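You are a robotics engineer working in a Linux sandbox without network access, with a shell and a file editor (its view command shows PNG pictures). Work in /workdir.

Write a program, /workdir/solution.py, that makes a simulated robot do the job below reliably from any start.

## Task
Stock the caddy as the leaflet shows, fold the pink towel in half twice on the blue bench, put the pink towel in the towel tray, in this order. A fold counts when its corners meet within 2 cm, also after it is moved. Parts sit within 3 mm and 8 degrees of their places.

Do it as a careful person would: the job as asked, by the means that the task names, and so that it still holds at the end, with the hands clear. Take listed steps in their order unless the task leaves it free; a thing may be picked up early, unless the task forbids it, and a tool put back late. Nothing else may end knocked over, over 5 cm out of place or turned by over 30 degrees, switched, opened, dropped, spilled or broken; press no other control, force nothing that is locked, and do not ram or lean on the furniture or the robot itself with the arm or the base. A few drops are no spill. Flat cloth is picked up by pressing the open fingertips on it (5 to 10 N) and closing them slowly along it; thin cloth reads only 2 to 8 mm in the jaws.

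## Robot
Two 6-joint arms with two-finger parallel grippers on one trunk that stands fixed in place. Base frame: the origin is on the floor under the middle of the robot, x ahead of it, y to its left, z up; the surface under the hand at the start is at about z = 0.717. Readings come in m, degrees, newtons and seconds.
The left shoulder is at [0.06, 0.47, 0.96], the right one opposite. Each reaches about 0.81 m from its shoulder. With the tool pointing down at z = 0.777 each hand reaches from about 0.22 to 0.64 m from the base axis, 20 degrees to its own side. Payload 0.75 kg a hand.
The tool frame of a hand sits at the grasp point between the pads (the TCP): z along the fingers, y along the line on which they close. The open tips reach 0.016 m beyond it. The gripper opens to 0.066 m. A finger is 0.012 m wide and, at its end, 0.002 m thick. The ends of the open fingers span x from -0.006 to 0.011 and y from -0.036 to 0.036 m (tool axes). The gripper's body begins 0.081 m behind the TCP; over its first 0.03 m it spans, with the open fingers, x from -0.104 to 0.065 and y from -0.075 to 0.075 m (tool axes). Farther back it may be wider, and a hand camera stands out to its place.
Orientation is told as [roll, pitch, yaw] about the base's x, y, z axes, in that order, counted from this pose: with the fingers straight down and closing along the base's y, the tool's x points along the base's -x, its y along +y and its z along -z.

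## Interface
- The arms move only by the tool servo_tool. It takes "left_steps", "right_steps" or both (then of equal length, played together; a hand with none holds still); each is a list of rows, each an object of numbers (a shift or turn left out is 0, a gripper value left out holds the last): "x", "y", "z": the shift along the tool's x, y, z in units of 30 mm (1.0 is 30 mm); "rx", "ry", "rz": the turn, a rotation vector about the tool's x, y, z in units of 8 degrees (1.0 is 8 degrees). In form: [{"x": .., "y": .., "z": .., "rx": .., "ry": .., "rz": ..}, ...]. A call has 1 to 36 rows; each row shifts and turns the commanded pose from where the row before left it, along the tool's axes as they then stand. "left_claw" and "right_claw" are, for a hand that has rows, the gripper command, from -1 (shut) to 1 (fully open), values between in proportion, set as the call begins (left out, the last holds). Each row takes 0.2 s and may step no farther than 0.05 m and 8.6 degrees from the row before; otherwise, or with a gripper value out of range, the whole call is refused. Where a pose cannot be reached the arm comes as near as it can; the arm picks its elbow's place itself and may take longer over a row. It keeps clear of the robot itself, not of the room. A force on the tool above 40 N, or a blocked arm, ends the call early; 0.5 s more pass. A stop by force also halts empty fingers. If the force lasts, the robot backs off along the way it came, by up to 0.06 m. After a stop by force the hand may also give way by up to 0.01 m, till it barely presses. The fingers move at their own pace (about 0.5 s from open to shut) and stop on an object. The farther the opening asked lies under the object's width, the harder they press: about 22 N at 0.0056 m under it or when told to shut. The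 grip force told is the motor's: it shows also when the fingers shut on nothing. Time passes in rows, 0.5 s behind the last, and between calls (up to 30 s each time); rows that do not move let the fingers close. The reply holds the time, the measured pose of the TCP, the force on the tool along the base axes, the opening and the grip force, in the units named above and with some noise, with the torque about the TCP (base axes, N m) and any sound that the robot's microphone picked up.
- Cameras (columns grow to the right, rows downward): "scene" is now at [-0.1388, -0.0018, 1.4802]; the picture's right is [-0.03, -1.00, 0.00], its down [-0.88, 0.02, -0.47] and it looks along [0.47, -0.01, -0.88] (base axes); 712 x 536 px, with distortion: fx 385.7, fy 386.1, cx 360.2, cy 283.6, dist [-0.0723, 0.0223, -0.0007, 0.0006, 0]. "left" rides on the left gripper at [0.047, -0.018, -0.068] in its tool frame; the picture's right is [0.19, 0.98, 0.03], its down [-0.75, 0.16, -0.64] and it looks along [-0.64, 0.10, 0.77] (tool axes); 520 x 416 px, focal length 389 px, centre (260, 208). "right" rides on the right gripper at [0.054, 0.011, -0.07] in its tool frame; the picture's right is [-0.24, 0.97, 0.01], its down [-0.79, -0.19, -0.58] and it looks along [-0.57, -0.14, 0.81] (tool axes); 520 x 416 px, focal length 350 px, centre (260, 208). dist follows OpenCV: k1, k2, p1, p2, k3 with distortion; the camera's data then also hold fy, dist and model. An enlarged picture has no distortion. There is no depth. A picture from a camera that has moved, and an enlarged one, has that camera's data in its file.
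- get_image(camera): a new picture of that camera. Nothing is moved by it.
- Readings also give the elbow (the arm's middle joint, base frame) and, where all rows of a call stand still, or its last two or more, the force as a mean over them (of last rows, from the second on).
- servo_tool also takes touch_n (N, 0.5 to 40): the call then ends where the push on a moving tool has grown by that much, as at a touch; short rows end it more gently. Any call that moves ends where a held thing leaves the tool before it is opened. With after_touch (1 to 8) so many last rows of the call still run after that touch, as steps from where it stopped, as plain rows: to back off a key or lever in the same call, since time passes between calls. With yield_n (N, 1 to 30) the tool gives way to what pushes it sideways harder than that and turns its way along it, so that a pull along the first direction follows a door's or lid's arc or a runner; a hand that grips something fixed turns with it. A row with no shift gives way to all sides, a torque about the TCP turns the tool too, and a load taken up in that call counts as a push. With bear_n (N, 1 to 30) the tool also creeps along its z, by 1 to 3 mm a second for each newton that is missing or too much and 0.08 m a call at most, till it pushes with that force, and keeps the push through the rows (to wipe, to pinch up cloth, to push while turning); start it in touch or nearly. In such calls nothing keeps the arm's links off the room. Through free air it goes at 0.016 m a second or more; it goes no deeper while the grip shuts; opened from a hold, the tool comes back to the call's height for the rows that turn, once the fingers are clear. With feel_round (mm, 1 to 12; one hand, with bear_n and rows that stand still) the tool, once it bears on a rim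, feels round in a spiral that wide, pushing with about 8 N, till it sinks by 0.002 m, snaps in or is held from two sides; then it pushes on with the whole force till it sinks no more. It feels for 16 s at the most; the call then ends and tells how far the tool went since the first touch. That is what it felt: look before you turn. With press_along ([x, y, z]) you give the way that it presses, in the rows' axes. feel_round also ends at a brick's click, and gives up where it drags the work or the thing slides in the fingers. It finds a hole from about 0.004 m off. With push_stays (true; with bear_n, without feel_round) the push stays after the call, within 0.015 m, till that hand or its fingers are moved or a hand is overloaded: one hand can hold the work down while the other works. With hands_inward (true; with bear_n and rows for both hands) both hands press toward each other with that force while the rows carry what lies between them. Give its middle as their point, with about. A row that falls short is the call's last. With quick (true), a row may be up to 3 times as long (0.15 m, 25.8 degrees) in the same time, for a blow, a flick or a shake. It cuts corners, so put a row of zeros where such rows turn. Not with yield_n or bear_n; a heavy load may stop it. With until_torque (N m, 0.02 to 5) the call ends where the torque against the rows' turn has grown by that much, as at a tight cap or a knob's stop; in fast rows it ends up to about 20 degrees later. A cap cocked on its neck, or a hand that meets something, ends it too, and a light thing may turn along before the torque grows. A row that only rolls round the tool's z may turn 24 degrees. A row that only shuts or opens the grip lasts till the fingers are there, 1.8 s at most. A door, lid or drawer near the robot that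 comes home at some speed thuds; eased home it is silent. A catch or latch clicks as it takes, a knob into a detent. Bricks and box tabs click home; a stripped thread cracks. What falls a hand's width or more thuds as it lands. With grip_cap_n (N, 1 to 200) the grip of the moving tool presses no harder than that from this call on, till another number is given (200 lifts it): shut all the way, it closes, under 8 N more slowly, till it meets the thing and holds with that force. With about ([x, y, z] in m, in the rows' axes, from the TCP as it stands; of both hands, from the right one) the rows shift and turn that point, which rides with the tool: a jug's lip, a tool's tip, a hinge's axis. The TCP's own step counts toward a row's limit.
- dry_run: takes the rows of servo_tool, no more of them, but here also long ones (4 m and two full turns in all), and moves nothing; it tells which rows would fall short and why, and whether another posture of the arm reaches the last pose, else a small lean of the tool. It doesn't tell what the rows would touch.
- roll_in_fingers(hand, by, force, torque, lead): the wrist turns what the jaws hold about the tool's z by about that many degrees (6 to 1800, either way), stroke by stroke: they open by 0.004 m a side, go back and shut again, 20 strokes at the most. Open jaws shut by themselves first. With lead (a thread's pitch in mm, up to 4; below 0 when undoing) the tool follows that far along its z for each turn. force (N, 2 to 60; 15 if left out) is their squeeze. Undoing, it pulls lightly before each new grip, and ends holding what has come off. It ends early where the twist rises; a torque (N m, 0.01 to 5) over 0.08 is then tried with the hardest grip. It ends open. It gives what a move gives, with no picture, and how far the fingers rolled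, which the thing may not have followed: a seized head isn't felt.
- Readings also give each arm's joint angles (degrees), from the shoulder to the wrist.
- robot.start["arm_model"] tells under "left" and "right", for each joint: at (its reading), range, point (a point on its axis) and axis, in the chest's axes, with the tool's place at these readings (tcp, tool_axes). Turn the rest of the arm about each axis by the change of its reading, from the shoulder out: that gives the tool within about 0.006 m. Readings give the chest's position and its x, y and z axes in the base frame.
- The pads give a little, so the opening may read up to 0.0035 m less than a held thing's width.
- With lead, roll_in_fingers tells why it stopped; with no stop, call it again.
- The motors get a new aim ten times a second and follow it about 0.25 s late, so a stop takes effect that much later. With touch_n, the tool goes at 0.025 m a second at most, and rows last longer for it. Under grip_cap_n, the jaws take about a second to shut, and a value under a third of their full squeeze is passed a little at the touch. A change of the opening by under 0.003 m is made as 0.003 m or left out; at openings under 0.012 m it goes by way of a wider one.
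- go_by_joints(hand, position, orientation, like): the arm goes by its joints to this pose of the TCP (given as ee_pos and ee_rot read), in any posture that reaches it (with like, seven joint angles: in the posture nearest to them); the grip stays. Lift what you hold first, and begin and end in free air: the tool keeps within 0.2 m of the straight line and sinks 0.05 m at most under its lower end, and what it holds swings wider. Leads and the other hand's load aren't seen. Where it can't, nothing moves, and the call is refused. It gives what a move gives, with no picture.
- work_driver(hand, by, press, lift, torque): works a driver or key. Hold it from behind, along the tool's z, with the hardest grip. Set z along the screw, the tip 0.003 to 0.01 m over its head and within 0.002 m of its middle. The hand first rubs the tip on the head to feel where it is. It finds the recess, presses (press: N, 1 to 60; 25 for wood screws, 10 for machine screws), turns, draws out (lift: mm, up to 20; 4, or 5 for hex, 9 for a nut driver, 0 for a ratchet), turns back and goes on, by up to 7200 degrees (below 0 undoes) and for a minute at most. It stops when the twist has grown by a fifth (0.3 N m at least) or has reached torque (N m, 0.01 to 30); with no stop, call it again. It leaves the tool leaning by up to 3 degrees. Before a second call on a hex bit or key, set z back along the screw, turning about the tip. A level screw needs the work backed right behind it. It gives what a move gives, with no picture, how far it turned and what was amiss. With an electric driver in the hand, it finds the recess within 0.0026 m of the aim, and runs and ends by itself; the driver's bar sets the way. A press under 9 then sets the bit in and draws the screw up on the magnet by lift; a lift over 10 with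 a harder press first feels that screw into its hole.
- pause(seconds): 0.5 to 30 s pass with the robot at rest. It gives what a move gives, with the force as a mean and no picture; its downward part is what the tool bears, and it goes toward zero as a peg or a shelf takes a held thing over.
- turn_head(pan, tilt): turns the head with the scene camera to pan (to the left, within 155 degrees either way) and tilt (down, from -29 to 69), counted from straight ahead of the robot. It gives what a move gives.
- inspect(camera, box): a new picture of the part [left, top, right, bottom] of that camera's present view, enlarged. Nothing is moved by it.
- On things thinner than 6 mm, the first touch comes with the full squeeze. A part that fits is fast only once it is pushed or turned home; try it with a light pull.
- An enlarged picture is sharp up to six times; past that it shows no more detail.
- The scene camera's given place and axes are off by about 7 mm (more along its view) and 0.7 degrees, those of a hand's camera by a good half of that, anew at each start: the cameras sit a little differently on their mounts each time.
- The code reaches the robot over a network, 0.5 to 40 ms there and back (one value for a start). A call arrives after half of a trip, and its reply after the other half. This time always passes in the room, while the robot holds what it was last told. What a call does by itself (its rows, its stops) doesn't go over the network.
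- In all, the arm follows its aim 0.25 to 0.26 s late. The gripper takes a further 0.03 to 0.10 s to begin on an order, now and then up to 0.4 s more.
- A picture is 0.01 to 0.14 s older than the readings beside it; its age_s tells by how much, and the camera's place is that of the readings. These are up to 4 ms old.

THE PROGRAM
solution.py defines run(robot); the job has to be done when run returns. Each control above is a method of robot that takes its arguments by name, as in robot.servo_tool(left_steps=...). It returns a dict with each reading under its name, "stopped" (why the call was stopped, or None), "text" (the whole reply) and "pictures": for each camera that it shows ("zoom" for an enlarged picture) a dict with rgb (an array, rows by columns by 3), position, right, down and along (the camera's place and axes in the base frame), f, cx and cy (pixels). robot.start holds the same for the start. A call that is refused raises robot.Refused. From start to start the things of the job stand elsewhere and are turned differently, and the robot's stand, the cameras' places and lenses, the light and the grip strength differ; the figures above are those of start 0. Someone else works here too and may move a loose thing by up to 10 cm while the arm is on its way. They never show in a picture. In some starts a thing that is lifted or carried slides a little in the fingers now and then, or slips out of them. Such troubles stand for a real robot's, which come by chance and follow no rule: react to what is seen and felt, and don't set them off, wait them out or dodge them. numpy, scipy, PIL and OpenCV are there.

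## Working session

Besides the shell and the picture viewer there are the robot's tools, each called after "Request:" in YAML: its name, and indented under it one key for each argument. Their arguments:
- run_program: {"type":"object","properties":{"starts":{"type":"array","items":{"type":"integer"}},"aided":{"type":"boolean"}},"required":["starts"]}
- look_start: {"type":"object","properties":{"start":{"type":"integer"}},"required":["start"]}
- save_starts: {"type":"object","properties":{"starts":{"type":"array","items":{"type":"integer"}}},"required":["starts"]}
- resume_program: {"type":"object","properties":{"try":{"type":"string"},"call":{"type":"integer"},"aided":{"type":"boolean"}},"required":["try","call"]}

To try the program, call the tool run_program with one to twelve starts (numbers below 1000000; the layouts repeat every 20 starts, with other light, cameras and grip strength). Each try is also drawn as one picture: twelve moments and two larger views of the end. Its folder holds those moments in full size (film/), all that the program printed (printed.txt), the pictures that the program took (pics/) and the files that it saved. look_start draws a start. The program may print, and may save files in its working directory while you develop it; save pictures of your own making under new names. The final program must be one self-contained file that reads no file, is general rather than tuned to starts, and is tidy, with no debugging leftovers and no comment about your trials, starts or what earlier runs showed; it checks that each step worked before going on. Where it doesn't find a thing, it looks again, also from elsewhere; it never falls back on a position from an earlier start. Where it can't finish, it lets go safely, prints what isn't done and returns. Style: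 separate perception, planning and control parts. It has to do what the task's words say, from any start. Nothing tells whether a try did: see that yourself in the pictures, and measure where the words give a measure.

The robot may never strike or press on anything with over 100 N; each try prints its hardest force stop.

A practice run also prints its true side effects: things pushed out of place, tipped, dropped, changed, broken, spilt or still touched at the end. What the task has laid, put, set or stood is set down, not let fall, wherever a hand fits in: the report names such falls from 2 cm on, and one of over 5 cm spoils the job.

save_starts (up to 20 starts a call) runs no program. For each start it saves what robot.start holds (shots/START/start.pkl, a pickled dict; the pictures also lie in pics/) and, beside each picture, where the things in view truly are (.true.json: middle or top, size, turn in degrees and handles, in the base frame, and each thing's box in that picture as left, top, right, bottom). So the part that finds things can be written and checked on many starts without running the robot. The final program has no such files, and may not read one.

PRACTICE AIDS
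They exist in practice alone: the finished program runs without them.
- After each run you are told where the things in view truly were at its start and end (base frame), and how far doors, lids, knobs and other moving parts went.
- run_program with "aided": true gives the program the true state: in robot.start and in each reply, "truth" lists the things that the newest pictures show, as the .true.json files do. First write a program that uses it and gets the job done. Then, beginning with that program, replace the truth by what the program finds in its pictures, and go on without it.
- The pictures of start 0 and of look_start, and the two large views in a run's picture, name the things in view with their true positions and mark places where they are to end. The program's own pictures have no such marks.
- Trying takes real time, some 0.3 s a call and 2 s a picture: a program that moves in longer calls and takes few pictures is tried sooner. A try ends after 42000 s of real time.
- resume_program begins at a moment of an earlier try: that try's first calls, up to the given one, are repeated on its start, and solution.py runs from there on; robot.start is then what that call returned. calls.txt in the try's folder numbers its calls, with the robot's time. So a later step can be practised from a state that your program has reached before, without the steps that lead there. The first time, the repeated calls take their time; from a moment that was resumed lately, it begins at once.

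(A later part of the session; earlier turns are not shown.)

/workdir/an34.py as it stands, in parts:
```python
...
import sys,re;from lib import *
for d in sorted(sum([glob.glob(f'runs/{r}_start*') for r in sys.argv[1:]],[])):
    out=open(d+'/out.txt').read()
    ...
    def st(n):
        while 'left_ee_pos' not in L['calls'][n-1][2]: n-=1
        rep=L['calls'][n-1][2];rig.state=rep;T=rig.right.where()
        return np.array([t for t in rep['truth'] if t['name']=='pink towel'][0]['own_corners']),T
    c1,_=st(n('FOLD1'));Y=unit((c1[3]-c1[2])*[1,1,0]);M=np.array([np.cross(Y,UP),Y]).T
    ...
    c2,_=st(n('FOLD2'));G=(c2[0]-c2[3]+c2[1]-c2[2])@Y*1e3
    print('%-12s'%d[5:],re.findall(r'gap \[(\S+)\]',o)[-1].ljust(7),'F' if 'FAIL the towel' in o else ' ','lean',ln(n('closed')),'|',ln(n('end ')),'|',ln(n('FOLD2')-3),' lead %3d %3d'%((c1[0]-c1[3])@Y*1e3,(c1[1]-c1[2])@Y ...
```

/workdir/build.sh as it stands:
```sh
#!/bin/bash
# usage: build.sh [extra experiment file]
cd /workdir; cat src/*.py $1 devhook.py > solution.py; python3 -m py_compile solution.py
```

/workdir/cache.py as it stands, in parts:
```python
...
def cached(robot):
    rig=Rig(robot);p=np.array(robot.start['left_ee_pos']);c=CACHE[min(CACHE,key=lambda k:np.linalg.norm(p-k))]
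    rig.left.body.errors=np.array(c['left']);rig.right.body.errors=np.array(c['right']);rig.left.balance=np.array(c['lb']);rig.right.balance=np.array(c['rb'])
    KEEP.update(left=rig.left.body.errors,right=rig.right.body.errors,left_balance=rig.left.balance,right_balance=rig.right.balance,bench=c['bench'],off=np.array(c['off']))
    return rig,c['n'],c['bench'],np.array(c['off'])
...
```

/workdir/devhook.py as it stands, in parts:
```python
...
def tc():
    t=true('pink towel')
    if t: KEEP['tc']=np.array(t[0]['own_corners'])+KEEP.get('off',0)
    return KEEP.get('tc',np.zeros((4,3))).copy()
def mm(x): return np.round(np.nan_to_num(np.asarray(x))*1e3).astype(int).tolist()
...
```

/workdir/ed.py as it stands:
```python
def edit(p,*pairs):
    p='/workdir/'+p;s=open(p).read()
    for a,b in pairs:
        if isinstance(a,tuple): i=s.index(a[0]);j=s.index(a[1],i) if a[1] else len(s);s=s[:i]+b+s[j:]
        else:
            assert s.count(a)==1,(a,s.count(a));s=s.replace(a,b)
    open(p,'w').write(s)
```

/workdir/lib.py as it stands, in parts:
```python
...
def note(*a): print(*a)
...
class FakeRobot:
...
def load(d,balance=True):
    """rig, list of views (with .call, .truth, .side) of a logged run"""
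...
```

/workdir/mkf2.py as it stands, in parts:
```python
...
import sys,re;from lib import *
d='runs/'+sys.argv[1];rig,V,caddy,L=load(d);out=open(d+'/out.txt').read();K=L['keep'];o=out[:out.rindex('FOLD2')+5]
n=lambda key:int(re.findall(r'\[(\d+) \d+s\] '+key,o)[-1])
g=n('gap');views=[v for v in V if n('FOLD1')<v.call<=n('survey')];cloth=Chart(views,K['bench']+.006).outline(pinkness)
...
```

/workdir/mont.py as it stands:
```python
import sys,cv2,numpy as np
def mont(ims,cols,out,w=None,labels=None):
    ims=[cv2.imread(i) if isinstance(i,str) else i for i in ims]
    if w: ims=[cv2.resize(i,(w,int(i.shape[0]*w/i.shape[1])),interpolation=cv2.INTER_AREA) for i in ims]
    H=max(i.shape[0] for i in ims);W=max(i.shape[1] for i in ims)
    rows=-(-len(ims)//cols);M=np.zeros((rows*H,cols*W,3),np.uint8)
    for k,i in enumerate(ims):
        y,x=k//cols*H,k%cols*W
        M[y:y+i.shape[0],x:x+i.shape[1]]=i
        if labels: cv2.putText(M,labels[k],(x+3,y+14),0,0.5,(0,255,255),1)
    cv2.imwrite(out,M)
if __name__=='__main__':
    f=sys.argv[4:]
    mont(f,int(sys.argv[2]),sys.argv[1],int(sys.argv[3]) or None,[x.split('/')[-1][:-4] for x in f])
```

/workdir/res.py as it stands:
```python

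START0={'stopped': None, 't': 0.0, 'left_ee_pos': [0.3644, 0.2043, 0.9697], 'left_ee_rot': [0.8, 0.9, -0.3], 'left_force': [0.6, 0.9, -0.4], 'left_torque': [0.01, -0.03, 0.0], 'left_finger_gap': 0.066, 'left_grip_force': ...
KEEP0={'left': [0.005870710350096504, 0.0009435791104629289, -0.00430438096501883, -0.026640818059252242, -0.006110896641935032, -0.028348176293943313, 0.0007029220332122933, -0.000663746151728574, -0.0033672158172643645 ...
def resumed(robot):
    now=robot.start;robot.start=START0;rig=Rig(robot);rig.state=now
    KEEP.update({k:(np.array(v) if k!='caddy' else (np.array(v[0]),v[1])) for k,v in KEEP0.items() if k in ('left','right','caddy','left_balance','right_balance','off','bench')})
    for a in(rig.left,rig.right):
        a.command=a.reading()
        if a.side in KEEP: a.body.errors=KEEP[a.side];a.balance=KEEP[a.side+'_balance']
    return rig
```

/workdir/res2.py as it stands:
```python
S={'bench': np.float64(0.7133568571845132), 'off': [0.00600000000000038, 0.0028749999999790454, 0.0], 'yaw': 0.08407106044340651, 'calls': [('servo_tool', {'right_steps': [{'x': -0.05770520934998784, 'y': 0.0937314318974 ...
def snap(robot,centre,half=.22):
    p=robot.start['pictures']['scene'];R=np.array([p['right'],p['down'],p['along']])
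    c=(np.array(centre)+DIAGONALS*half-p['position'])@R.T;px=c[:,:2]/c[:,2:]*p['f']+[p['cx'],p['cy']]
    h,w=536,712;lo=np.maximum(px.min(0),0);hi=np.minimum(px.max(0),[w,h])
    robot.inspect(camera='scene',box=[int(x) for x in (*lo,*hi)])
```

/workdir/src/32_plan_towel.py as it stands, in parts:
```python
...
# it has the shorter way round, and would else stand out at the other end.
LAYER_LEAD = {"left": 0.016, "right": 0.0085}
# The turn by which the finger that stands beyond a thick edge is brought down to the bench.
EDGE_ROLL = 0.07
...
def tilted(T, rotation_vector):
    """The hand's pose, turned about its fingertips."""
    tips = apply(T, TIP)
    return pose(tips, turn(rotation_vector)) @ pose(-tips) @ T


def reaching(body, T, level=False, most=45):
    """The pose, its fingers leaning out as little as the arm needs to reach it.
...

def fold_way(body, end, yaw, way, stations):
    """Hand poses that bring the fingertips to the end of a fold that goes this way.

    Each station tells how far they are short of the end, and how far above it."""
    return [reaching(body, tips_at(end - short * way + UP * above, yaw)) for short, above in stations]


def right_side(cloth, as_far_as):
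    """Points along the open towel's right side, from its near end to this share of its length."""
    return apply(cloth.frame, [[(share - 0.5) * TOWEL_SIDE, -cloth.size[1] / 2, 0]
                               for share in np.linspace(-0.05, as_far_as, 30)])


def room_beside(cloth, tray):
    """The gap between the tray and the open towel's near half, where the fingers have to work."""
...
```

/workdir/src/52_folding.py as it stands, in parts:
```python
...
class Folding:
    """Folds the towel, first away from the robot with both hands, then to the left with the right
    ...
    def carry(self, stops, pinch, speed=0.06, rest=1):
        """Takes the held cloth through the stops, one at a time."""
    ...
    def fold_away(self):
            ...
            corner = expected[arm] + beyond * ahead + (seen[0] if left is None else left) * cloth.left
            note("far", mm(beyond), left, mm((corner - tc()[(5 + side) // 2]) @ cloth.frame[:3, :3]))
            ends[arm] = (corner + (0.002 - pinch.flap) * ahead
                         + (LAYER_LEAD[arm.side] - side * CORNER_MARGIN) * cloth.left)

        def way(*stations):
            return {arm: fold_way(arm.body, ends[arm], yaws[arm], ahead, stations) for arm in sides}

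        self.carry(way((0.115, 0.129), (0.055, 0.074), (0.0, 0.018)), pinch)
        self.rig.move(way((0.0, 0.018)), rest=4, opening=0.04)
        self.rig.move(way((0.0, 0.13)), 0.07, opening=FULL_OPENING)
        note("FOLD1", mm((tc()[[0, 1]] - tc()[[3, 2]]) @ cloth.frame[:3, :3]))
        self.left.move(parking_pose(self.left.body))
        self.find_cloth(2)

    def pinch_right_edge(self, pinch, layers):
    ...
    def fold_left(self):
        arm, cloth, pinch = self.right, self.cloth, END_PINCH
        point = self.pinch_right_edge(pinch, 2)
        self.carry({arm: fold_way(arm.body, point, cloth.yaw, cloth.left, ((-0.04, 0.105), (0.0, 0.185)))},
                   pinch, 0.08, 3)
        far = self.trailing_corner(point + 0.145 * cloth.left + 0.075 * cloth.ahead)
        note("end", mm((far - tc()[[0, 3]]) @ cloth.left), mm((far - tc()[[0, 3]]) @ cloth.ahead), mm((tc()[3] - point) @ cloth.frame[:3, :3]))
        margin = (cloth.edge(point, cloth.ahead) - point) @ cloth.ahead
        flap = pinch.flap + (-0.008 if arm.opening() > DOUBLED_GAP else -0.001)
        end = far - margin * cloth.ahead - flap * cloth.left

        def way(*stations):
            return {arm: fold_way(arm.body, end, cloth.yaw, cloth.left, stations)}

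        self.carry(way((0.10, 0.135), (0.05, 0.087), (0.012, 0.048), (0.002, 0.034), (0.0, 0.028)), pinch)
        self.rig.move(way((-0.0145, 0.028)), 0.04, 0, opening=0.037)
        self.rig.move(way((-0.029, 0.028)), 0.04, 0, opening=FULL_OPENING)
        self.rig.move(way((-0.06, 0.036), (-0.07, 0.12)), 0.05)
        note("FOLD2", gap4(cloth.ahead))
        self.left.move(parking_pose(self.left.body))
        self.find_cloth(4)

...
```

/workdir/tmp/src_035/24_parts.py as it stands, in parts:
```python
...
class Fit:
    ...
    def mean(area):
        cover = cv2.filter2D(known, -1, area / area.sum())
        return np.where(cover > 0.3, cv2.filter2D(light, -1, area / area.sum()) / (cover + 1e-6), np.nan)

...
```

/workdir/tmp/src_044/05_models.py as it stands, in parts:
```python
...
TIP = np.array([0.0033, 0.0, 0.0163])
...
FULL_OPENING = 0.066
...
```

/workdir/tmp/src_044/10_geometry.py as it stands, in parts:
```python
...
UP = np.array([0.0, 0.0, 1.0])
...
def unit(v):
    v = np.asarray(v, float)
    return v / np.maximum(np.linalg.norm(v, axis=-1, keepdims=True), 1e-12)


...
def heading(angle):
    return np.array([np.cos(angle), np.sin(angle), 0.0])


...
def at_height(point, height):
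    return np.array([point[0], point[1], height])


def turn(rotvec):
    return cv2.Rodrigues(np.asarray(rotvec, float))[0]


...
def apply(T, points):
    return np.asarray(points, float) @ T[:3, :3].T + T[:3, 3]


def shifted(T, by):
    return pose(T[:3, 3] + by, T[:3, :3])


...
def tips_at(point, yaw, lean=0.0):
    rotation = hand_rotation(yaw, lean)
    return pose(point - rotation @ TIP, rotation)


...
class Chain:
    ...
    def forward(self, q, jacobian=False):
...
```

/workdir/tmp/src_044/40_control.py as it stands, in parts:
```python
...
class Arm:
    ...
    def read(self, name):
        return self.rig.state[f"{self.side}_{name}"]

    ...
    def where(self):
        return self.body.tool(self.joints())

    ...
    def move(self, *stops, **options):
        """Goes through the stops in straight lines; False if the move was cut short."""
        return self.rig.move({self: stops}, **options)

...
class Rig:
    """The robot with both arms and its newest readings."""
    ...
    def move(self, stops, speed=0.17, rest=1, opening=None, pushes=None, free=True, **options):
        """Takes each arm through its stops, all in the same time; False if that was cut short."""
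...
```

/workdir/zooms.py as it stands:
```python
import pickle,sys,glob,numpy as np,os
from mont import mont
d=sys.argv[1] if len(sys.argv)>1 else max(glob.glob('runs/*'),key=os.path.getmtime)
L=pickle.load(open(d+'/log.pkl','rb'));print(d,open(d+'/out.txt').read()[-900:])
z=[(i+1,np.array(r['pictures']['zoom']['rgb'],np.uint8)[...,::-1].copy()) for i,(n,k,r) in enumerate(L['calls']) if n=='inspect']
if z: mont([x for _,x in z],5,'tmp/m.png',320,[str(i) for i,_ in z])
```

View /workdir/tmp/m.png

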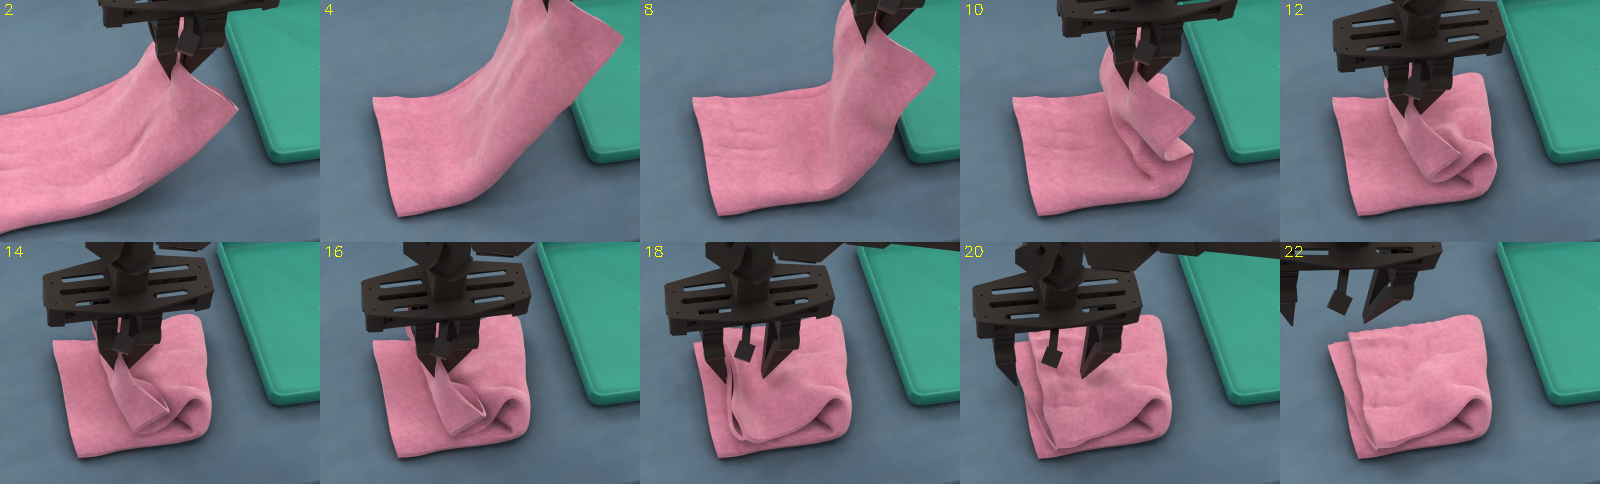

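```bash
cd /workdir && python3 mkres.py 045 2 118 && cat > /tmp/e.py <<'E'
from ed import edit
edit('src/52_folding.py',("way((0.10, 0.135), (0.05, 0.087), (0.012, 0.048), (0.002, 0.034), (0.0, 0.028))","way(*SECOND_FOLD_WAY)"),
("way((0.115, 0.129), (0.055, 0.074), (0.0, 0.018))","way(*FIRST_FOLD_WAY)"),("way((0.0, 0.018)), rest=4","way(FIRST_FOLD_WAY[-1]), rest=4"))
edit('src/32_plan_towel.py',("# The turn by which the finger","""# The ways of the folds: how far the fingertips are short of their end, and how far above the bench.
FIRST_FOLD_WAY = ((0.115, 0.129), (0.055, 0.074), (0.0, 0.018))
SECOND_FOLD_WAY = ((0.10, 0.135), (0.05, 0.087), (0.012, 0.048), (0.002, 0.034), (0.0, 0.028))
# The turn by which the finger"""))
E
PYTHONPATH=. python3 /tmp/e.py; cat > ex19.py <<'E'
def run(robot):
    rig=resumed(robot)
    for a in(rig.left,rig.right): a.command=np.array(S[a.side][2])
    F=Folding(rig,S['bench'],[]);F.cloth=CLOTH0;F.tray=TRAY0
    F.pinch_right_edge=lambda *a:np.array(S['point']);F.find_cloth=lambda n:0
    call=rig._call;M=CLOTH0.frame[:3,:3];k=[0]
    def spy(arms,*a):
        w=call(arms,*a)
        if rig.right in arms:
            k[0]+=1
            if k[0] in SNAPS: snap(robot,np.array(S['point'])+[0,.05,.05],.14)
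            note('tip',mm((apply(rig.right.where(),TIP)-S['point'])@M),'ob',mm((tc()[3]-S['point'])@M)[:2])
        return w
    rig._call=spy
    F.fold_left()
E
cat > var.py <<'E'
SECOND_FOLD_WAY=((.085,.155),(.045,.122),(.015,.085),(.002,.05),(0,.028));SNAPS=(3,4,5,7,10)
E
./build.sh "res.py res2.py var.py ex19.py"
```

```text
(no output)
```

Request:
resume_program:
  try: "045_start2"
  call: 118
  aided: true

```text
start 2: the program ran to its end; ended at 232 s after 18 calls; force stops 0; side effects: none; picture: runs/049_start2/film.png
truly, at the start (base frame, m): mouthwash beaker middle [0.462, 0.171, 0.756], turned -81.0 degrees; polish tub middle [0.42, 0.311, 0.741], turned -125.0 degrees; brushing timer middle [0.359, 0.335, 0.755], turned -26.0 degrees; microbrush tube middle [0.331, 0.201, 0.752], turned 96.0 degrees; mixing pot middle [0.278, 0.26, 0.738], turned 50.0 degrees; mixing pot middle [0.325, 0.126, 0.738], turned -14.0 degrees; varnish bottle middle [0.403, 0.24, 0.75], turned 178.0 degrees; varnish bottle middle [0.442, 0.253, 0.75], turned -169.0 degrees; floss dispenser middle [0.273, 0.335, 0.743], turned 2.0 degrees; pink towel middle [0.527, -0.074, 0.714], its own corners [[0.349, 0.058, 0.714], [0.394, -0.241, 0.715], [0.694, -0.202, 0.714], [0.65, 0.097, 0.714]], 100% lying open; blue bench top [0.651, -0.059, 0.712], turned -81.0 degrees; towel tray top [0.549, -0.36, 0.716], turned -98.0 degrees; hygiene set-up board middle [0.455, 0.249, 0.716], turned -81.0 degrees; hygiene caddy middle [0.573, 0.267, 0.732], turned -81.0 degrees
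truly, at the end (base frame, m): mouthwash beaker middle [0.462, 0.171, 0.756], turned -81.0 degrees; polish tub middle [0.42, 0.311, 0.741], turned -125.0 degrees; brushing timer middle [0.359, 0.335, 0.755], turned -26.0 degrees; microbrush tube middle [0.331, 0.201, 0.752], turned 96.0 degrees; mixing pot middle [0.278, 0.26, 0.738], turned 50.0 degrees; mixing pot middle [0.325, 0.126, 0.738], turned -14.0 degrees; varnish bottle middle [0.403, 0.24, 0.75], turned 178.0 degrees; varnish bottle middle [0.442, 0.253, 0.75], turned -169.0 degrees; floss dispenser middle [0.273, 0.335, 0.743], turned 2.0 degrees; pink towel middle [0.453, -0.12, 0.726], its own corners [[0.52, -0.054, 0.719], [0.494, -0.017, 0.714], [0.507, -0.04, 0.726], [0.521, -0.064, 0.714]], 28% lying open; blue bench top [0.651, -0.059, 0.712], turned -81.0 degrees; towel tray top [0.551, -0.372, 0.716], turned -84.0 degrees; hygiene set-up board middle [0.455, 0.249, 0.716], turned -81.0 degrees; hygiene caddy middle [0.573, 0.267, 0.732], turned -81.0 degrees; towel tray middle [0.551, -0.372, 0.722], turned -84.0 degrees; caddy leaflet middle [0.854, -0.1, 0.852], turned -79.0 degrees
```

```bash
cd /workdir; rm -f tmp/m.png; python3 zooms.py
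```

```text
runs/049_start2 [1 210s] tip [-1, 39, 107] ob [63, 252]
[2 212s] tip [0, -1, 184] ob [77, 132]
[4 216s] end [-3, 7] [0, -1] [77, 132, 1]
[6 217s] tip [7, 4, 155] ob [77, 132]
[8 219s] tip [6, 46, 123] ob [77, 132]
[10 221s] tip [8, 74, 86] ob [77, 132]
[11 222s] tip [6, 87, 51] ob [76, 132]
[13 223s] tip [7, 90, 30] ob [76, 132]
[14 224s] tip [5, 104, 27] ob [76, 132]
[15 225s] tip [7, 118, 27] ob [76, 132]
[17 228s] tip [5, 159, 118] ob [76, 132]
[17 228s] FOLD2 ('x', [0, -23, -12], 'y', [10, 49, 25], 'xy', 54, '3d', 54)
[18 232s] wall 83.47 cpu 0.4452
```

View /workdir/tmp/m.png

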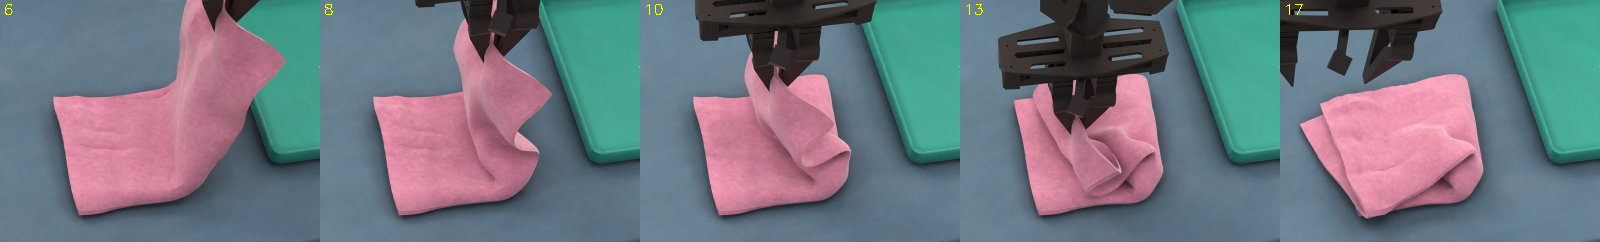

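```bash
cd /workdir && cat > var.py <<'E'
SECOND_FOLD_WAY=((.13,.11),(.09,.07),(.045,.055),(.002,.036),(0,.028));SNAPS=(3,4,5,7,10)
E
./build.sh "res.py res2.py var.py ex19.py"
```

```text
(no output)
```

Request:
resume_program:
  try: "045_start2"
  call: 118
  aided: true

```text
start 2: the program ran to its end; ended at 233 s after 18 calls; force stops 0; side effects: none; picture: runs/050_start2/film.png
truly, at the start (base frame, m): mouthwash beaker middle [0.462, 0.171, 0.756], turned -81.0 degrees; polish tub middle [0.42, 0.311, 0.741], turned -125.0 degrees; brushing timer middle [0.359, 0.335, 0.755], turned -26.0 degrees; microbrush tube middle [0.331, 0.201, 0.752], turned 96.0 degrees; mixing pot middle [0.278, 0.26, 0.738], turned 50.0 degrees; mixing pot middle [0.325, 0.126, 0.738], turned -14.0 degrees; varnish bottle middle [0.403, 0.24, 0.75], turned 178.0 degrees; varnish bottle middle [0.442, 0.253, 0.75], turned -169.0 degrees; floss dispenser middle [0.273, 0.335, 0.743], turned 2.0 degrees; pink towel middle [0.527, -0.074, 0.714], its own corners [[0.349, 0.058, 0.714], [0.394, -0.241, 0.715], [0.694, -0.202, 0.714], [0.65, 0.097, 0.714]], 100% lying open; blue bench top [0.651, -0.059, 0.712], turned -81.0 degrees; towel tray top [0.549, -0.36, 0.716], turned -98.0 degrees; hygiene set-up board middle [0.455, 0.249, 0.716], turned -81.0 degrees; hygiene caddy middle [0.573, 0.267, 0.732], turned -81.0 degrees
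truly, at the end (base frame, m): mouthwash beaker middle [0.462, 0.171, 0.756], turned -81.0 degrees; polish tub middle [0.42, 0.311, 0.741], turned -125.0 degrees; brushing timer middle [0.359, 0.335, 0.755], turned -26.0 degrees; microbrush tube middle [0.331, 0.201, 0.752], turned 96.0 degrees; mixing pot middle [0.278, 0.26, 0.738], turned 50.0 degrees; mixing pot middle [0.325, 0.126, 0.738], turned -14.0 degrees; varnish bottle middle [0.403, 0.24, 0.75], turned 178.0 degrees; varnish bottle middle [0.442, 0.253, 0.75], turned -169.0 degrees; floss dispenser middle [0.273, 0.335, 0.743], turned 2.0 degrees; pink towel middle [0.455, -0.129, 0.723], its own corners [[0.521, -0.051, 0.719], [0.514, -0.046, 0.724], [0.516, -0.064, 0.732], [0.523, -0.061, 0.714]], 27% lying open; blue bench top [0.651, -0.059, 0.712], turned -81.0 degrees; towel tray top [0.551, -0.372, 0.716], turned -84.0 degrees; hygiene set-up board middle [0.455, 0.249, 0.716], turned -81.0 degrees; hygiene caddy middle [0.573, 0.267, 0.732], turned -81.0 degrees; towel tray middle [0.551, -0.372, 0.722], turned -84.0 degrees; caddy leaflet middle [0.854, -0.1, 0.852], turned -79.0 degrees
```

```bash
cd /workdir && rm -f tmp/m.png; python3 zooms.py | tail -10
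```

```text
[8 220s] tip [5, 1, 70] ob [77, 133]
[10 222s] tip [7, 46, 56] ob [77, 133]
[11 223s] tip [5, 85, 37] ob [77, 134]
[13 224s] tip [7, 90, 30] ob [79, 135]
[14 225s] tip [5, 106, 27] ob [79, 135]
[15 226s] tip [7, 119, 27] ob [79, 135]
[17 230s] tip [5, 160, 120] ob [79, 135]
[17 230s] FOLD2 ('x', [-1, -8, -7], 'y', [10, 16, -2], 'xy', 18, '3d', 20)
[18 233s] wall 81.18 cpu 0.4887
```

View /workdir/tmp/m.png

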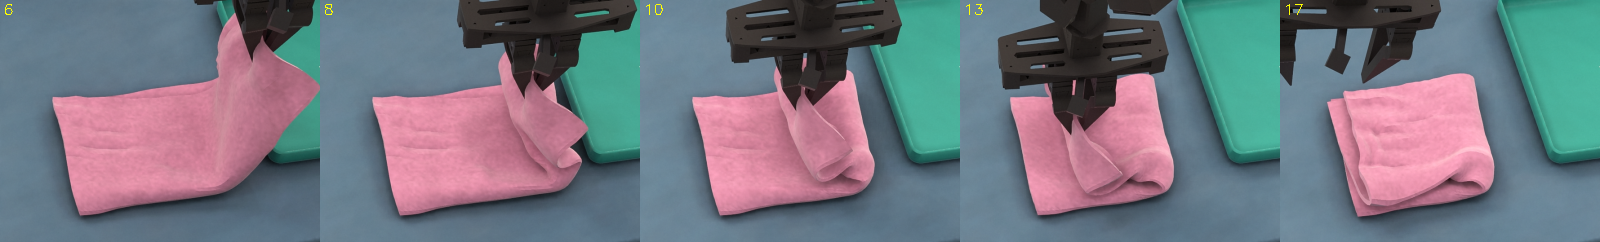

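```bash
cd /workdir && cat > an35.py <<'E'
# the end pinch against the result
import sys,re;from lib import *
rows=[]
for d in sorted(sum([glob.glob(f'runs/{r}_start*') for r in sys.argv[1:]],[])):
    out=open(d+'/out.txt').read()
    if 'FOLD2' not in out or 'FOLD1' not in out or d[5:] in('044_start19','044_start39'): continue
    L=pickle.load(open(d+'/log.pkl','rb'));rig=Rig(FakeRobot(L['start']));K=L['keep']
    for a in(rig.left,rig.right): a.body.errors=K[a.side]
    o=out[:out.rindex('FOLD2')+5];n=lambda key:int(re.findall(r'\[(\d+) \d+s\] '+key,o)[-1])
    def st(n):
        while 'left_ee_pos' not in L['calls'][n-1][2]: n-=1
        rep=L['calls'][n-1][2];rig.state=rep;T=rig.right.where()
        return np.array([t for t in rep['truth'] if t['name']=='pink towel'][0]['own_corners'])+K['off'],apply(T,TIP),rep,T
    c1=st(n('edge'))[0];Y=unit((c1[3]-c1[2])*[1,1,0]);M=np.array([np.cross(Y,UP),Y,UP]).T*1e3;ref=at_height(c1[2],K['bench'])
    c2=st(n('FOLD2'))[0];G=(c2[0]-c2[3]+c2[1]-c2[2]+c1[1]-c1[2]-c1[0]+c1[3])@Y*1e3;g=n('closed')
    s=' | '.join('%2.0f %1.0f F%2.0f%s'%(*((st(k)[1]-ref)@M)[1:],st(k)[2]['right_force'][2],'!' if st(k)[2]['stopped'] else ' ') for k in range(g-4,g+1))
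    cl=st(n('end '));T=cl[3]
    rows.append((G,'%-8s%s G %2d %-6s x%d '%(d[5:8]+d[13:],'F' if 'FAIL the towel' in o else ' ',G,re.findall(r'gap \[(\S+)\]',o)[-1],((st(g-4)[1]-ref)@M)[0])+s+' o %d i %d'%(((st(g)[0][2]-ref)@M)[1],((st(g)[0][1]-c1[1])@M)[1])+' lifted i %3d %3d o %3d %3d'%(*((cl[0][1]-cl[1])@M)[1:],*((cl[0][2]-cl[1])@M)[1:])+' ot %d'%((c2[2]-c2[3])@Y*1e3)))
for _,s in sorted(rows): print(s)
E
python3 an35.py 042 043 044 045
```

```text
Traceback (most recent call last):
  File "/workdir/an35.py", line 14, in <module>
    c1=st(n('edge'))[0];Y=unit((c1[3]-c1[2])*[1,1,0]);M=np.array([np.cross(Y,UP),Y,UP]).T*1e3;ref=at_height(c1[2],K['bench'])
       ~~^^^^^^^^^^^
  File "/workdir/an35.py", line 13, in st
    return np.array([t for t in rep['truth'] if t['name']=='pink towel'][0]['own_corners'])+K['off'],apply(T,TIP),rep,T
                                                                                            ~^^^^^^^
KeyError: 'off'
```

```bash
cd /workdir && sed -i "s/K\['off'\]/K.get('off',0)/" an35.py && python3 an35.py 042 043 044 045
```

```text
043t33    G 20 0.0063 x-68 25 3 F 9  | 26 3 F12  | 30 3 F12  | 34 4 F13  | 35 4 F13  o -4 i -8 lifted i -17  27 o -47   6 ot 3
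043t21  F G 21 0.0064 x-62 25 1 F10  | 27 2 F14  | 31 2 F14  | 36 2 F15  | 36 2 F13  o 0 i 7 lifted i  12  40 o -33   8 ot -4
045t19    G 21 0.0123 x-68 24 4 F11  | 26 4 F14  | 31 4 F14  | 37 4 F14  | 39 4 F14  o 0 i 4 lifted i -22  34 o -42  12 ot -6
042t30    G 22 0.0065 x-63 25 2 F 9  | 31 1 F10  | 34 2 F10  | 42 2 F 5! | 42 2 F 4  o -1 i 2 lifted i   0  34 o -41  14 ot -13
042t26    G 23 0.0129 x-69 29 3 F11  | 30 3 F11  | 34 3 F11  | 36 3 F12  | 38 3 F12  o 0 i 2 lifted i -19  29 o -28  26 ot -11
042t29    G 24 0.0111 x-58 22 3 F12  | 28 3 F12  | 33 3 F12  | 39 3 F12  | 41 3 F12  o 0 i 0 lifted i -33  10 o -43  -1 ot 0
044t18    G 24 0.0066 x-69 23 3 F10  | 28 2 F11  | 33 3 F10  | 37 3 F10  | 37 3 F10  o -4 i -5 lifted i -34  20 o -48   6 ot 4
045t29    G 24 0.0122 x-68 25 2 F12  | 28 2 F13  | 33 2 F12  | 39 2 F14  | 39 2 F13  o -4 i -4 lifted i -35  12 o -47  10 ot 4
042t31    G 24 0.0066 x-61 22 0 F 8  | 26 0 F12  | 33 0 F13  | 39 1 F13  | 39 1 F12  o 1 i 0 lifted i -37  24 o -48   4 ot -5
043t37    G 24 0.0069 x-68 22 3 F 9  | 27 3 F 9  | 33 3 F 9  | 39 4 F 9  | 39 4 F 8  o 2 i 0 lifted i  20  31 o -29  13 ot 0
043t35    G 24 0.0066 x-64 25 2 F10  | 28 2 F11  | 34 2 F11  | 40 2 F12  | 40 2 F11  o 4 i 5 lifted i  13  33 o -33  10 ot 0
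043t25    G 24 0.0065 x-66 22 1 F10  | 25 1 F10  | 30 1 F11  | 35 2 F10  | 35 2 F10  o -3 i -2 lifted i  -5  31 o -45   3 ot -7
043t36  F G 25 0.0122 x-68 22 3 F11  | 24 3 F13  | 27 3 F14  | 33 3 F13  | 34 3 F13  o -3 i 2 lifted i -10  42 o -29  21 ot -4
042t20    G 26 0.0125 x-67 23 2 F 9  | 27 2 F10  | 32 2 F 9  | 37 2 F 9  | 38 2 F 9  o 0 i 0 lifted i -22  25 o -38  15 ot -4
043t22    G 26 0.0071 x-69 26 2 F11  | 27 2 F12  | 30 2 F13  | 36 2 F 5! | 36 2 F 4  o -7 i -7 lifted i -10  30 o -44  11 ot -7
042t34  F G 26 0.0065 x-70 21 1 F10  | 27 1 F12  | 32 1 F14  | 36 2 F14  | 37 2 F12  o 1 i 25 lifted i  19  44 o -33  21 ot -6
042t32    G 27 0.0103 x-69 27 4 F11  | 27 3 F12  | 30 3 F12  | 35 3 F14  | 36 3 F14  o -3 i -3 lifted i -16  35 o -36  14 ot -6
043t28    G 28 0.0066 x-70 24 3 F12  | 28 3 F10  | 34 3 F10  | 39 3 F10  | 39 3 F10  o 1 i 4 lifted i   7  32 o -36  18 ot 0
043t27    G 28 0.0068 x-67 27 1 F10  | 30 1 F12  | 37 2 F13  | 42 2 F12  | 43 2 F13  o 1 i 0 lifted i  -6  30 o -40  10 ot -4
042t23    G 29 0.0062 x-68 22 2 F 9  | 22 2 F13  | 28 2 F13  | 32 2 F13  | 33 2 F13  o -3 i 0 lifted i   4  37 o -27  17 ot 2
045t39    G 31 0.0065 x-68 26 3 F11  | 26 3 F10  | 31 3 F11  | 36 3 F13  | 36 3 F12  o -2 i -4 lifted i  11  33 o -36  16 ot 5
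045t9     G 35 0.0071 x-65 26 2 F 9  | 30 2 F10  | 34 2 F11  | 39 2 F11  | 41 3 F 9  o -2 i -4 lifted i -24  20 o -50   0 ot 0
045t2     G 37 0.006  x-69 26 2 F10  | 28 1 F12  | 30 1 F13  | 36 2 F 7! | 36 2 F 5  o -5 i -6 lifted i -29  20 o -43   8 ot -3
```

```bash
cd /workdir && cat >> ex19.py <<'E'
def fold_way(body,end,yaw,way,stations):
    out=[]
    for short,above,*r in stations:
        dy,ro=np.radians((list(r)+[0,0])[:2])
        out.append(reaching(body,tilted(tips_at(end-short*way+UP*above,yaw+dy),-ro*heading(yaw))))
    return out
E
cat > var.py <<'E'
SECOND_FOLD_WAY=((.10,.135,-30),(.05,.087,-35),(.012,.048,-20),(.002,.034),(0,.028));SNAPS=(3,4,5,7,10)
E
./build.sh "res.py res2.py var.py ex19.py"
```

```text
(no output)
```

Request:
resume_program:
  try: "045_start2"
  call: 118
  aided: true

```text
start 2: the program ran to its end; ended at 233 s after 18 calls; force stops 0; side effects: none; picture: runs/051_start2/film.png
truly, at the start (base frame, m): mouthwash beaker middle [0.462, 0.171, 0.756], turned -81.0 degrees; polish tub middle [0.42, 0.311, 0.741], turned -125.0 degrees; brushing timer middle [0.359, 0.335, 0.755], turned -26.0 degrees; microbrush tube middle [0.331, 0.201, 0.752], turned 96.0 degrees; mixing pot middle [0.278, 0.26, 0.738], turned 50.0 degrees; mixing pot middle [0.325, 0.126, 0.738], turned -14.0 degrees; varnish bottle middle [0.403, 0.24, 0.75], turned 178.0 degrees; varnish bottle middle [0.442, 0.253, 0.75], turned -169.0 degrees; floss dispenser middle [0.273, 0.335, 0.743], turned 2.0 degrees; pink towel middle [0.527, -0.074, 0.714], its own corners [[0.349, 0.058, 0.714], [0.394, -0.241, 0.715], [0.694, -0.202, 0.714], [0.65, 0.097, 0.714]], 100% lying open; blue bench top [0.651, -0.059, 0.712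], turned -81.0 degrees; towel tray top [0.549, -0.36, 0.716], turned -98.0 degrees; hygiene set-up board middle [0.455, 0.249, 0.716], turned -81.0 degrees; hygiene caddy middle [0.573, 0.267, 0.732], turned -81.0 degrees
truly, at the end (base frame, m): mouthwash beaker middle [0.462, 0.171, 0.756], turned -81.0 degrees; polish tub middle [0.42, 0.311, 0.741], turned -125.0 degrees; brushing timer middle [0.359, 0.335, 0.755], turned -26.0 degrees; microbrush tube middle [0.331, 0.201, 0.752], turned 96.0 degrees; mixing pot middle [0.278, 0.26, 0.738], turned 50.0 degrees; mixing pot middle [0.325, 0.126, 0.738], turned -14.0 degrees; varnish bottle middle [0.403, 0.24, 0.75], turned 178.0 degrees; varnish bottle middle [0.442, 0.253, 0.75], turned -169.0 degrees; floss dispenser middle [0.273, 0.335, 0.743], turned 2.0 degrees; pink towel middle [0.457, -0.13, 0.725], its own corners [[0.52, -0.053, 0.719], [0.514, -0.048, 0.724], [0.52, -0.063, 0.731], [0.521, -0.063, 0.714]], 26% lying open; blue bench top [0.651, -0.059, 0.712], turned -81.0 degrees; towel tray top [0.551, -0.372, 0.716], turned -84.0 degrees; hygiene set-up board middle [0.455, 0.249, 0.716], turned -81.0 degrees; hygiene caddy middle [0.573, 0.267, 0.732], turned -81.0 degrees; towel tray middle [0.551, -0.372, 0.722], turned -84.0 degrees; caddy leaflet middle [0.854, -0.1, 0.852], turned -79.0 degrees
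```

```bash
cd /workdir && rm -f tmp/m.png; python3 zooms.py | tail -5; cp tmp/m.png tmp/m1.png; cat > var.py <<'E'
SECOND_FOLD_WAY=((.10,.135,0,20),(.05,.087,0,35),(.012,.048,0,25),(.002,.034),(0,.028));SNAPS=(3,4,5,7,10)
E
./build.sh "res.py res2.py var.py ex19.py"
```

```text
[15 226s] tip [5, 119, 27] ob [77, 133]
[17 229s] tip [5, 158, 118] ob [77, 133]
[17 229s] FOLD2 ('x', [0, -6, -1], 'y', [10, 16, 0], 'xy', 17, '3d', 19)
[18 233s] wall 82.01 cpu 0.4999
```

Request:
resume_program:
  try: "045_start2"
  call: 118
  aided: true

```text
start 2: the program ran to its end; ended at 233 s after 18 calls; force stops 0; side effects: none; picture: runs/052_start2/film.png
truly, at the start (base frame, m): mouthwash beaker middle [0.462, 0.171, 0.756], turned -81.0 degrees; polish tub middle [0.42, 0.311, 0.741], turned -125.0 degrees; brushing timer middle [0.359, 0.335, 0.755], turned -26.0 degrees; microbrush tube middle [0.331, 0.201, 0.752], turned 96.0 degrees; mixing pot middle [0.278, 0.26, 0.738], turned 50.0 degrees; mixing pot middle [0.325, 0.126, 0.738], turned -14.0 degrees; varnish bottle middle [0.403, 0.24, 0.75], turned 178.0 degrees; varnish bottle middle [0.442, 0.253, 0.75], turned -169.0 degrees; floss dispenser middle [0.273, 0.335, 0.743], turned 2.0 degrees; pink towel middle [0.527, -0.074, 0.714], its own corners [[0.349, 0.058, 0.714], [0.394, -0.241, 0.715], [0.694, -0.202, 0.714], [0.65, 0.097, 0.714]], 100% lying open; blue bench top [0.651, -0.059, 0.712], turned -81.0 degrees; towel tray top [0.549, -0.36, 0.716], turned -98.0 degrees; hygiene set-up board middle [0.455, 0.249, 0.716], turned -81.0 degrees; hygiene caddy middle [0.573, 0.267, 0.732], turned -81.0 degrees
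truly, at the end (base frame, m): mouthwash beaker middle [0.462, 0.171, 0.756], turned -81.0 degrees; polish tub middle [0.42, 0.311, 0.741], turned -125.0 degrees; brushing timer middle [0.359, 0.335, 0.755], turned -26.0 degrees; microbrush tube middle [0.331, 0.201, 0.752], turned 96.0 degrees; mixing pot middle [0.278, 0.26, 0.738], turned 50.0 degrees; mixing pot middle [0.325, 0.126, 0.738], turned -14.0 degrees; varnish bottle middle [0.403, 0.24, 0.75], turned 178.0 degrees; varnish bottle middle [0.442, 0.253, 0.75], turned -169.0 degrees; floss dispenser middle [0.273, 0.335, 0.743], turned 2.0 degrees; pink towel middle [0.455, -0.129, 0.723], its own corners [[0.52, -0.051, 0.719], [0.512, -0.048, 0.724], [0.517, -0.063, 0.732], [0.522, -0.061, 0.714]], 27% lying open; blue bench top [0.651, -0.059, 0.712], turned -81.0 degrees; towel tray top [0.551, -0.372, 0.716], turned -84.0 degrees; hygiene set-up board middle [0.455, 0.249, 0.716], turned -81.0 degrees; hygiene caddy middle [0.573, 0.267, 0.732], turned -81.0 degrees; towel tray middle [0.551, -0.372, 0.722], turned -84.0 degrees; caddy leaflet middle [0.854, -0.1, 0.852], turned -79.0 degrees
```

```bash
cd /workdir && rm -f tmp/m.png; python3 zooms.py | tail -5; python3 -c "
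import cv2,numpy as np;cv2.imwrite('tmp/m.png',np.vstack([cv2.imread('tmp/m1.png'),cv2.imread('tmp/m.png')]))"
```

```text
[15 226s] tip [6, 122, 27] ob [78, 135]
[17 229s] tip [5, 162, 118] ob [78, 135]
[17 229s] FOLD2 ('x', [-1, -9, -5], 'y', [10, 14, -2], 'xy', 16, '3d', 19)
[18 233s] wall 86.77 cpu 0.507
```

View /workdir/tmp/m.png

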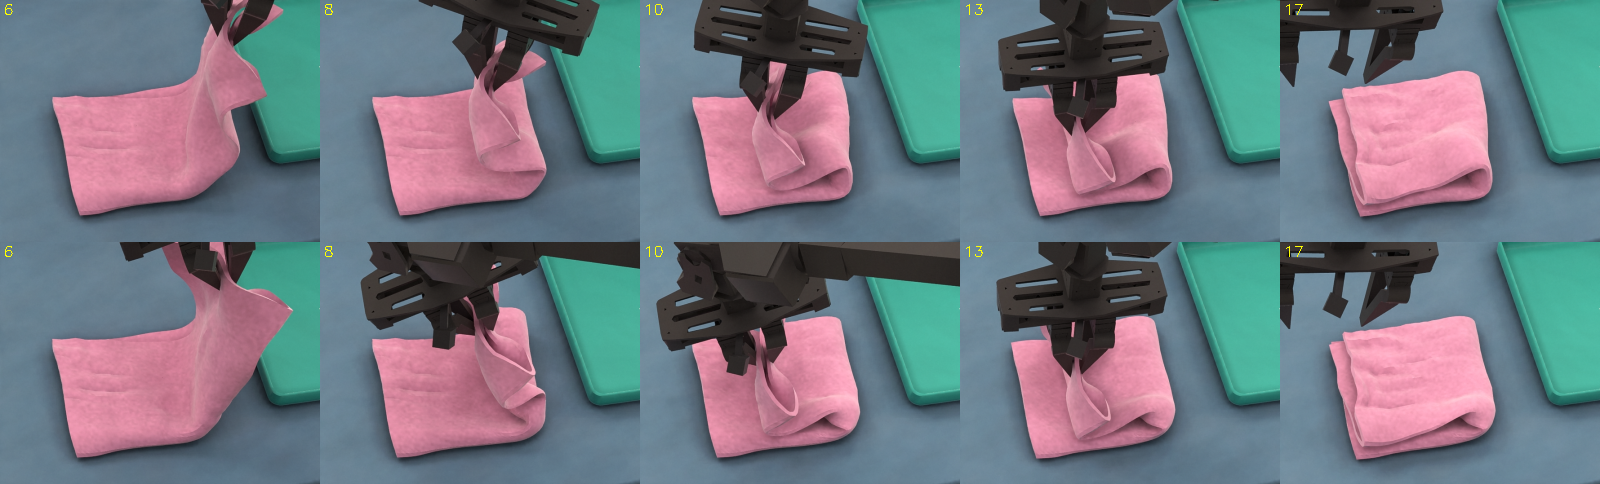

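```bash
cd /workdir && cat > /tmp/e.py <<'E'
from ed import edit
edit('src/32_plan_towel.py',
(("# The ways of the folds","# The turn by which the finger"),'''# That turns the lower layer a little, so that its far corners come to lie this much farther ahead.
CORNER_DRIFT = {"left": 0.003, "right": -0.002}
# The ways of the folds: how far the fingertips are short of their end, how far above the bench,
# and the hand's turn. The first fold's crease is stiff, and buckles in the second unless it leads.
FIRST_FOLD_WAY = ((0.115, 0.129), (0.055, 0.074), (0.0, 0.018))
SECOND_FOLD_WAY = ((0.105, 0.13, -0.5), (0.06, 0.082, -0.6), (0.016, 0.047, -0.35), (0.002, 0.034), (0.0, 0.028))
'''),
('{"left": 0.016, "right": 0.0085}','{"left": 0.018, "right": 0.009}'),
(("def fold_way","def right_side"),'''def fold_way(body, end, yaw, way, stations):
    """Hand poses that bring the fingertips, station by station, to the end of a fold that goes this way."""
    def hand(short, above, turned=0.0):
        return reaching(body, tips_at(end - short * way + UP * above, yaw + turned))

    return [hand(*station) for station in stations]


def opened(T, opening):
    """The pose, lifted so that neither fingertip sinks as a leaning hand opens so far."""
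    return shifted(T, UP * abs(T[2, 1]) * opening / 2)


'''))
edit('src/52_folding.py',(("""        def way(*stations):
            return {arm: fold_way(arm.body, end, cloth.yaw""",'        note("FOLD2"'),'''        def way(*stations):
            return fold_way(arm.body, end, cloth.yaw, cloth.left, stations)

        self.carry({arm: way(*SECOND_FOLD_WAY)}, pinch)
        # The finger behind the gathered end stays in its place, so that the end can only fall forward.
        half, whole, *away = way((-0.0145, 0.028), (-0.029, 0.028), (-0.06, 0.036), (-0.07, 0.12))
        for hand, opening in ((half, 0.037), (whole, FULL_OPENING)):
            arm.move(opened(hand, opening), speed=0.04, rest=0, opening=opening)
        arm.move(*(opened(hand, FULL_OPENING) for hand in away), speed=0.05)
'''))
E
PYTHONPATH=. python3 /tmp/e.py; ./build.sh ex12.py
cat > an36.py <<'E'
# compact table of towel results
import sys,re,glob,numpy as np
A=[]
for d in sorted(sum([glob.glob(f'runs/{r}_start*') for r in sys.argv[1:]],[])):
    o=open(d+'/out.txt').read();f=lambda k:eval(re.findall(k+r' (.*)',o)[-1])
    fails=re.findall(r'(?:FAIL|EXC) (.{0,60})',o)
    if 'LAID' not in o: print(d[5:],fails);continue
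    a,b,c=np.array(f('FOLD1')),f('FOLD2'),f('LAID');row=[*a[0,:2],*a[1,:2],*b[1],*b[3],b[5],*c[1],*c[3],c[5],c[7],b[3][0]+b[3][1]-b[3][2]];A.append(row)
    fmt='%3d %2d %3d %2d | x%3d%3d%3d y%3d%3d%3d =%2d | x%3d%3d%3d y%3d%3d%3d =%2d (%2d) G%2d'
    print('%-7s'%(d[5:9]+d[14:]),fmt%tuple(row),*[round(float(g)*1e4) for g in re.findall(r'\] gap \[(\S+)\]',o)],re.findall(r'in tray .* (\S+)',o)[-1],fails or '')
for n,v in(('mean',np.mean(A,0)),('std',np.std(A,0))): print('%-7s'%n,fmt%tuple(np.round(v)))
E
```

```text
(no output)
```

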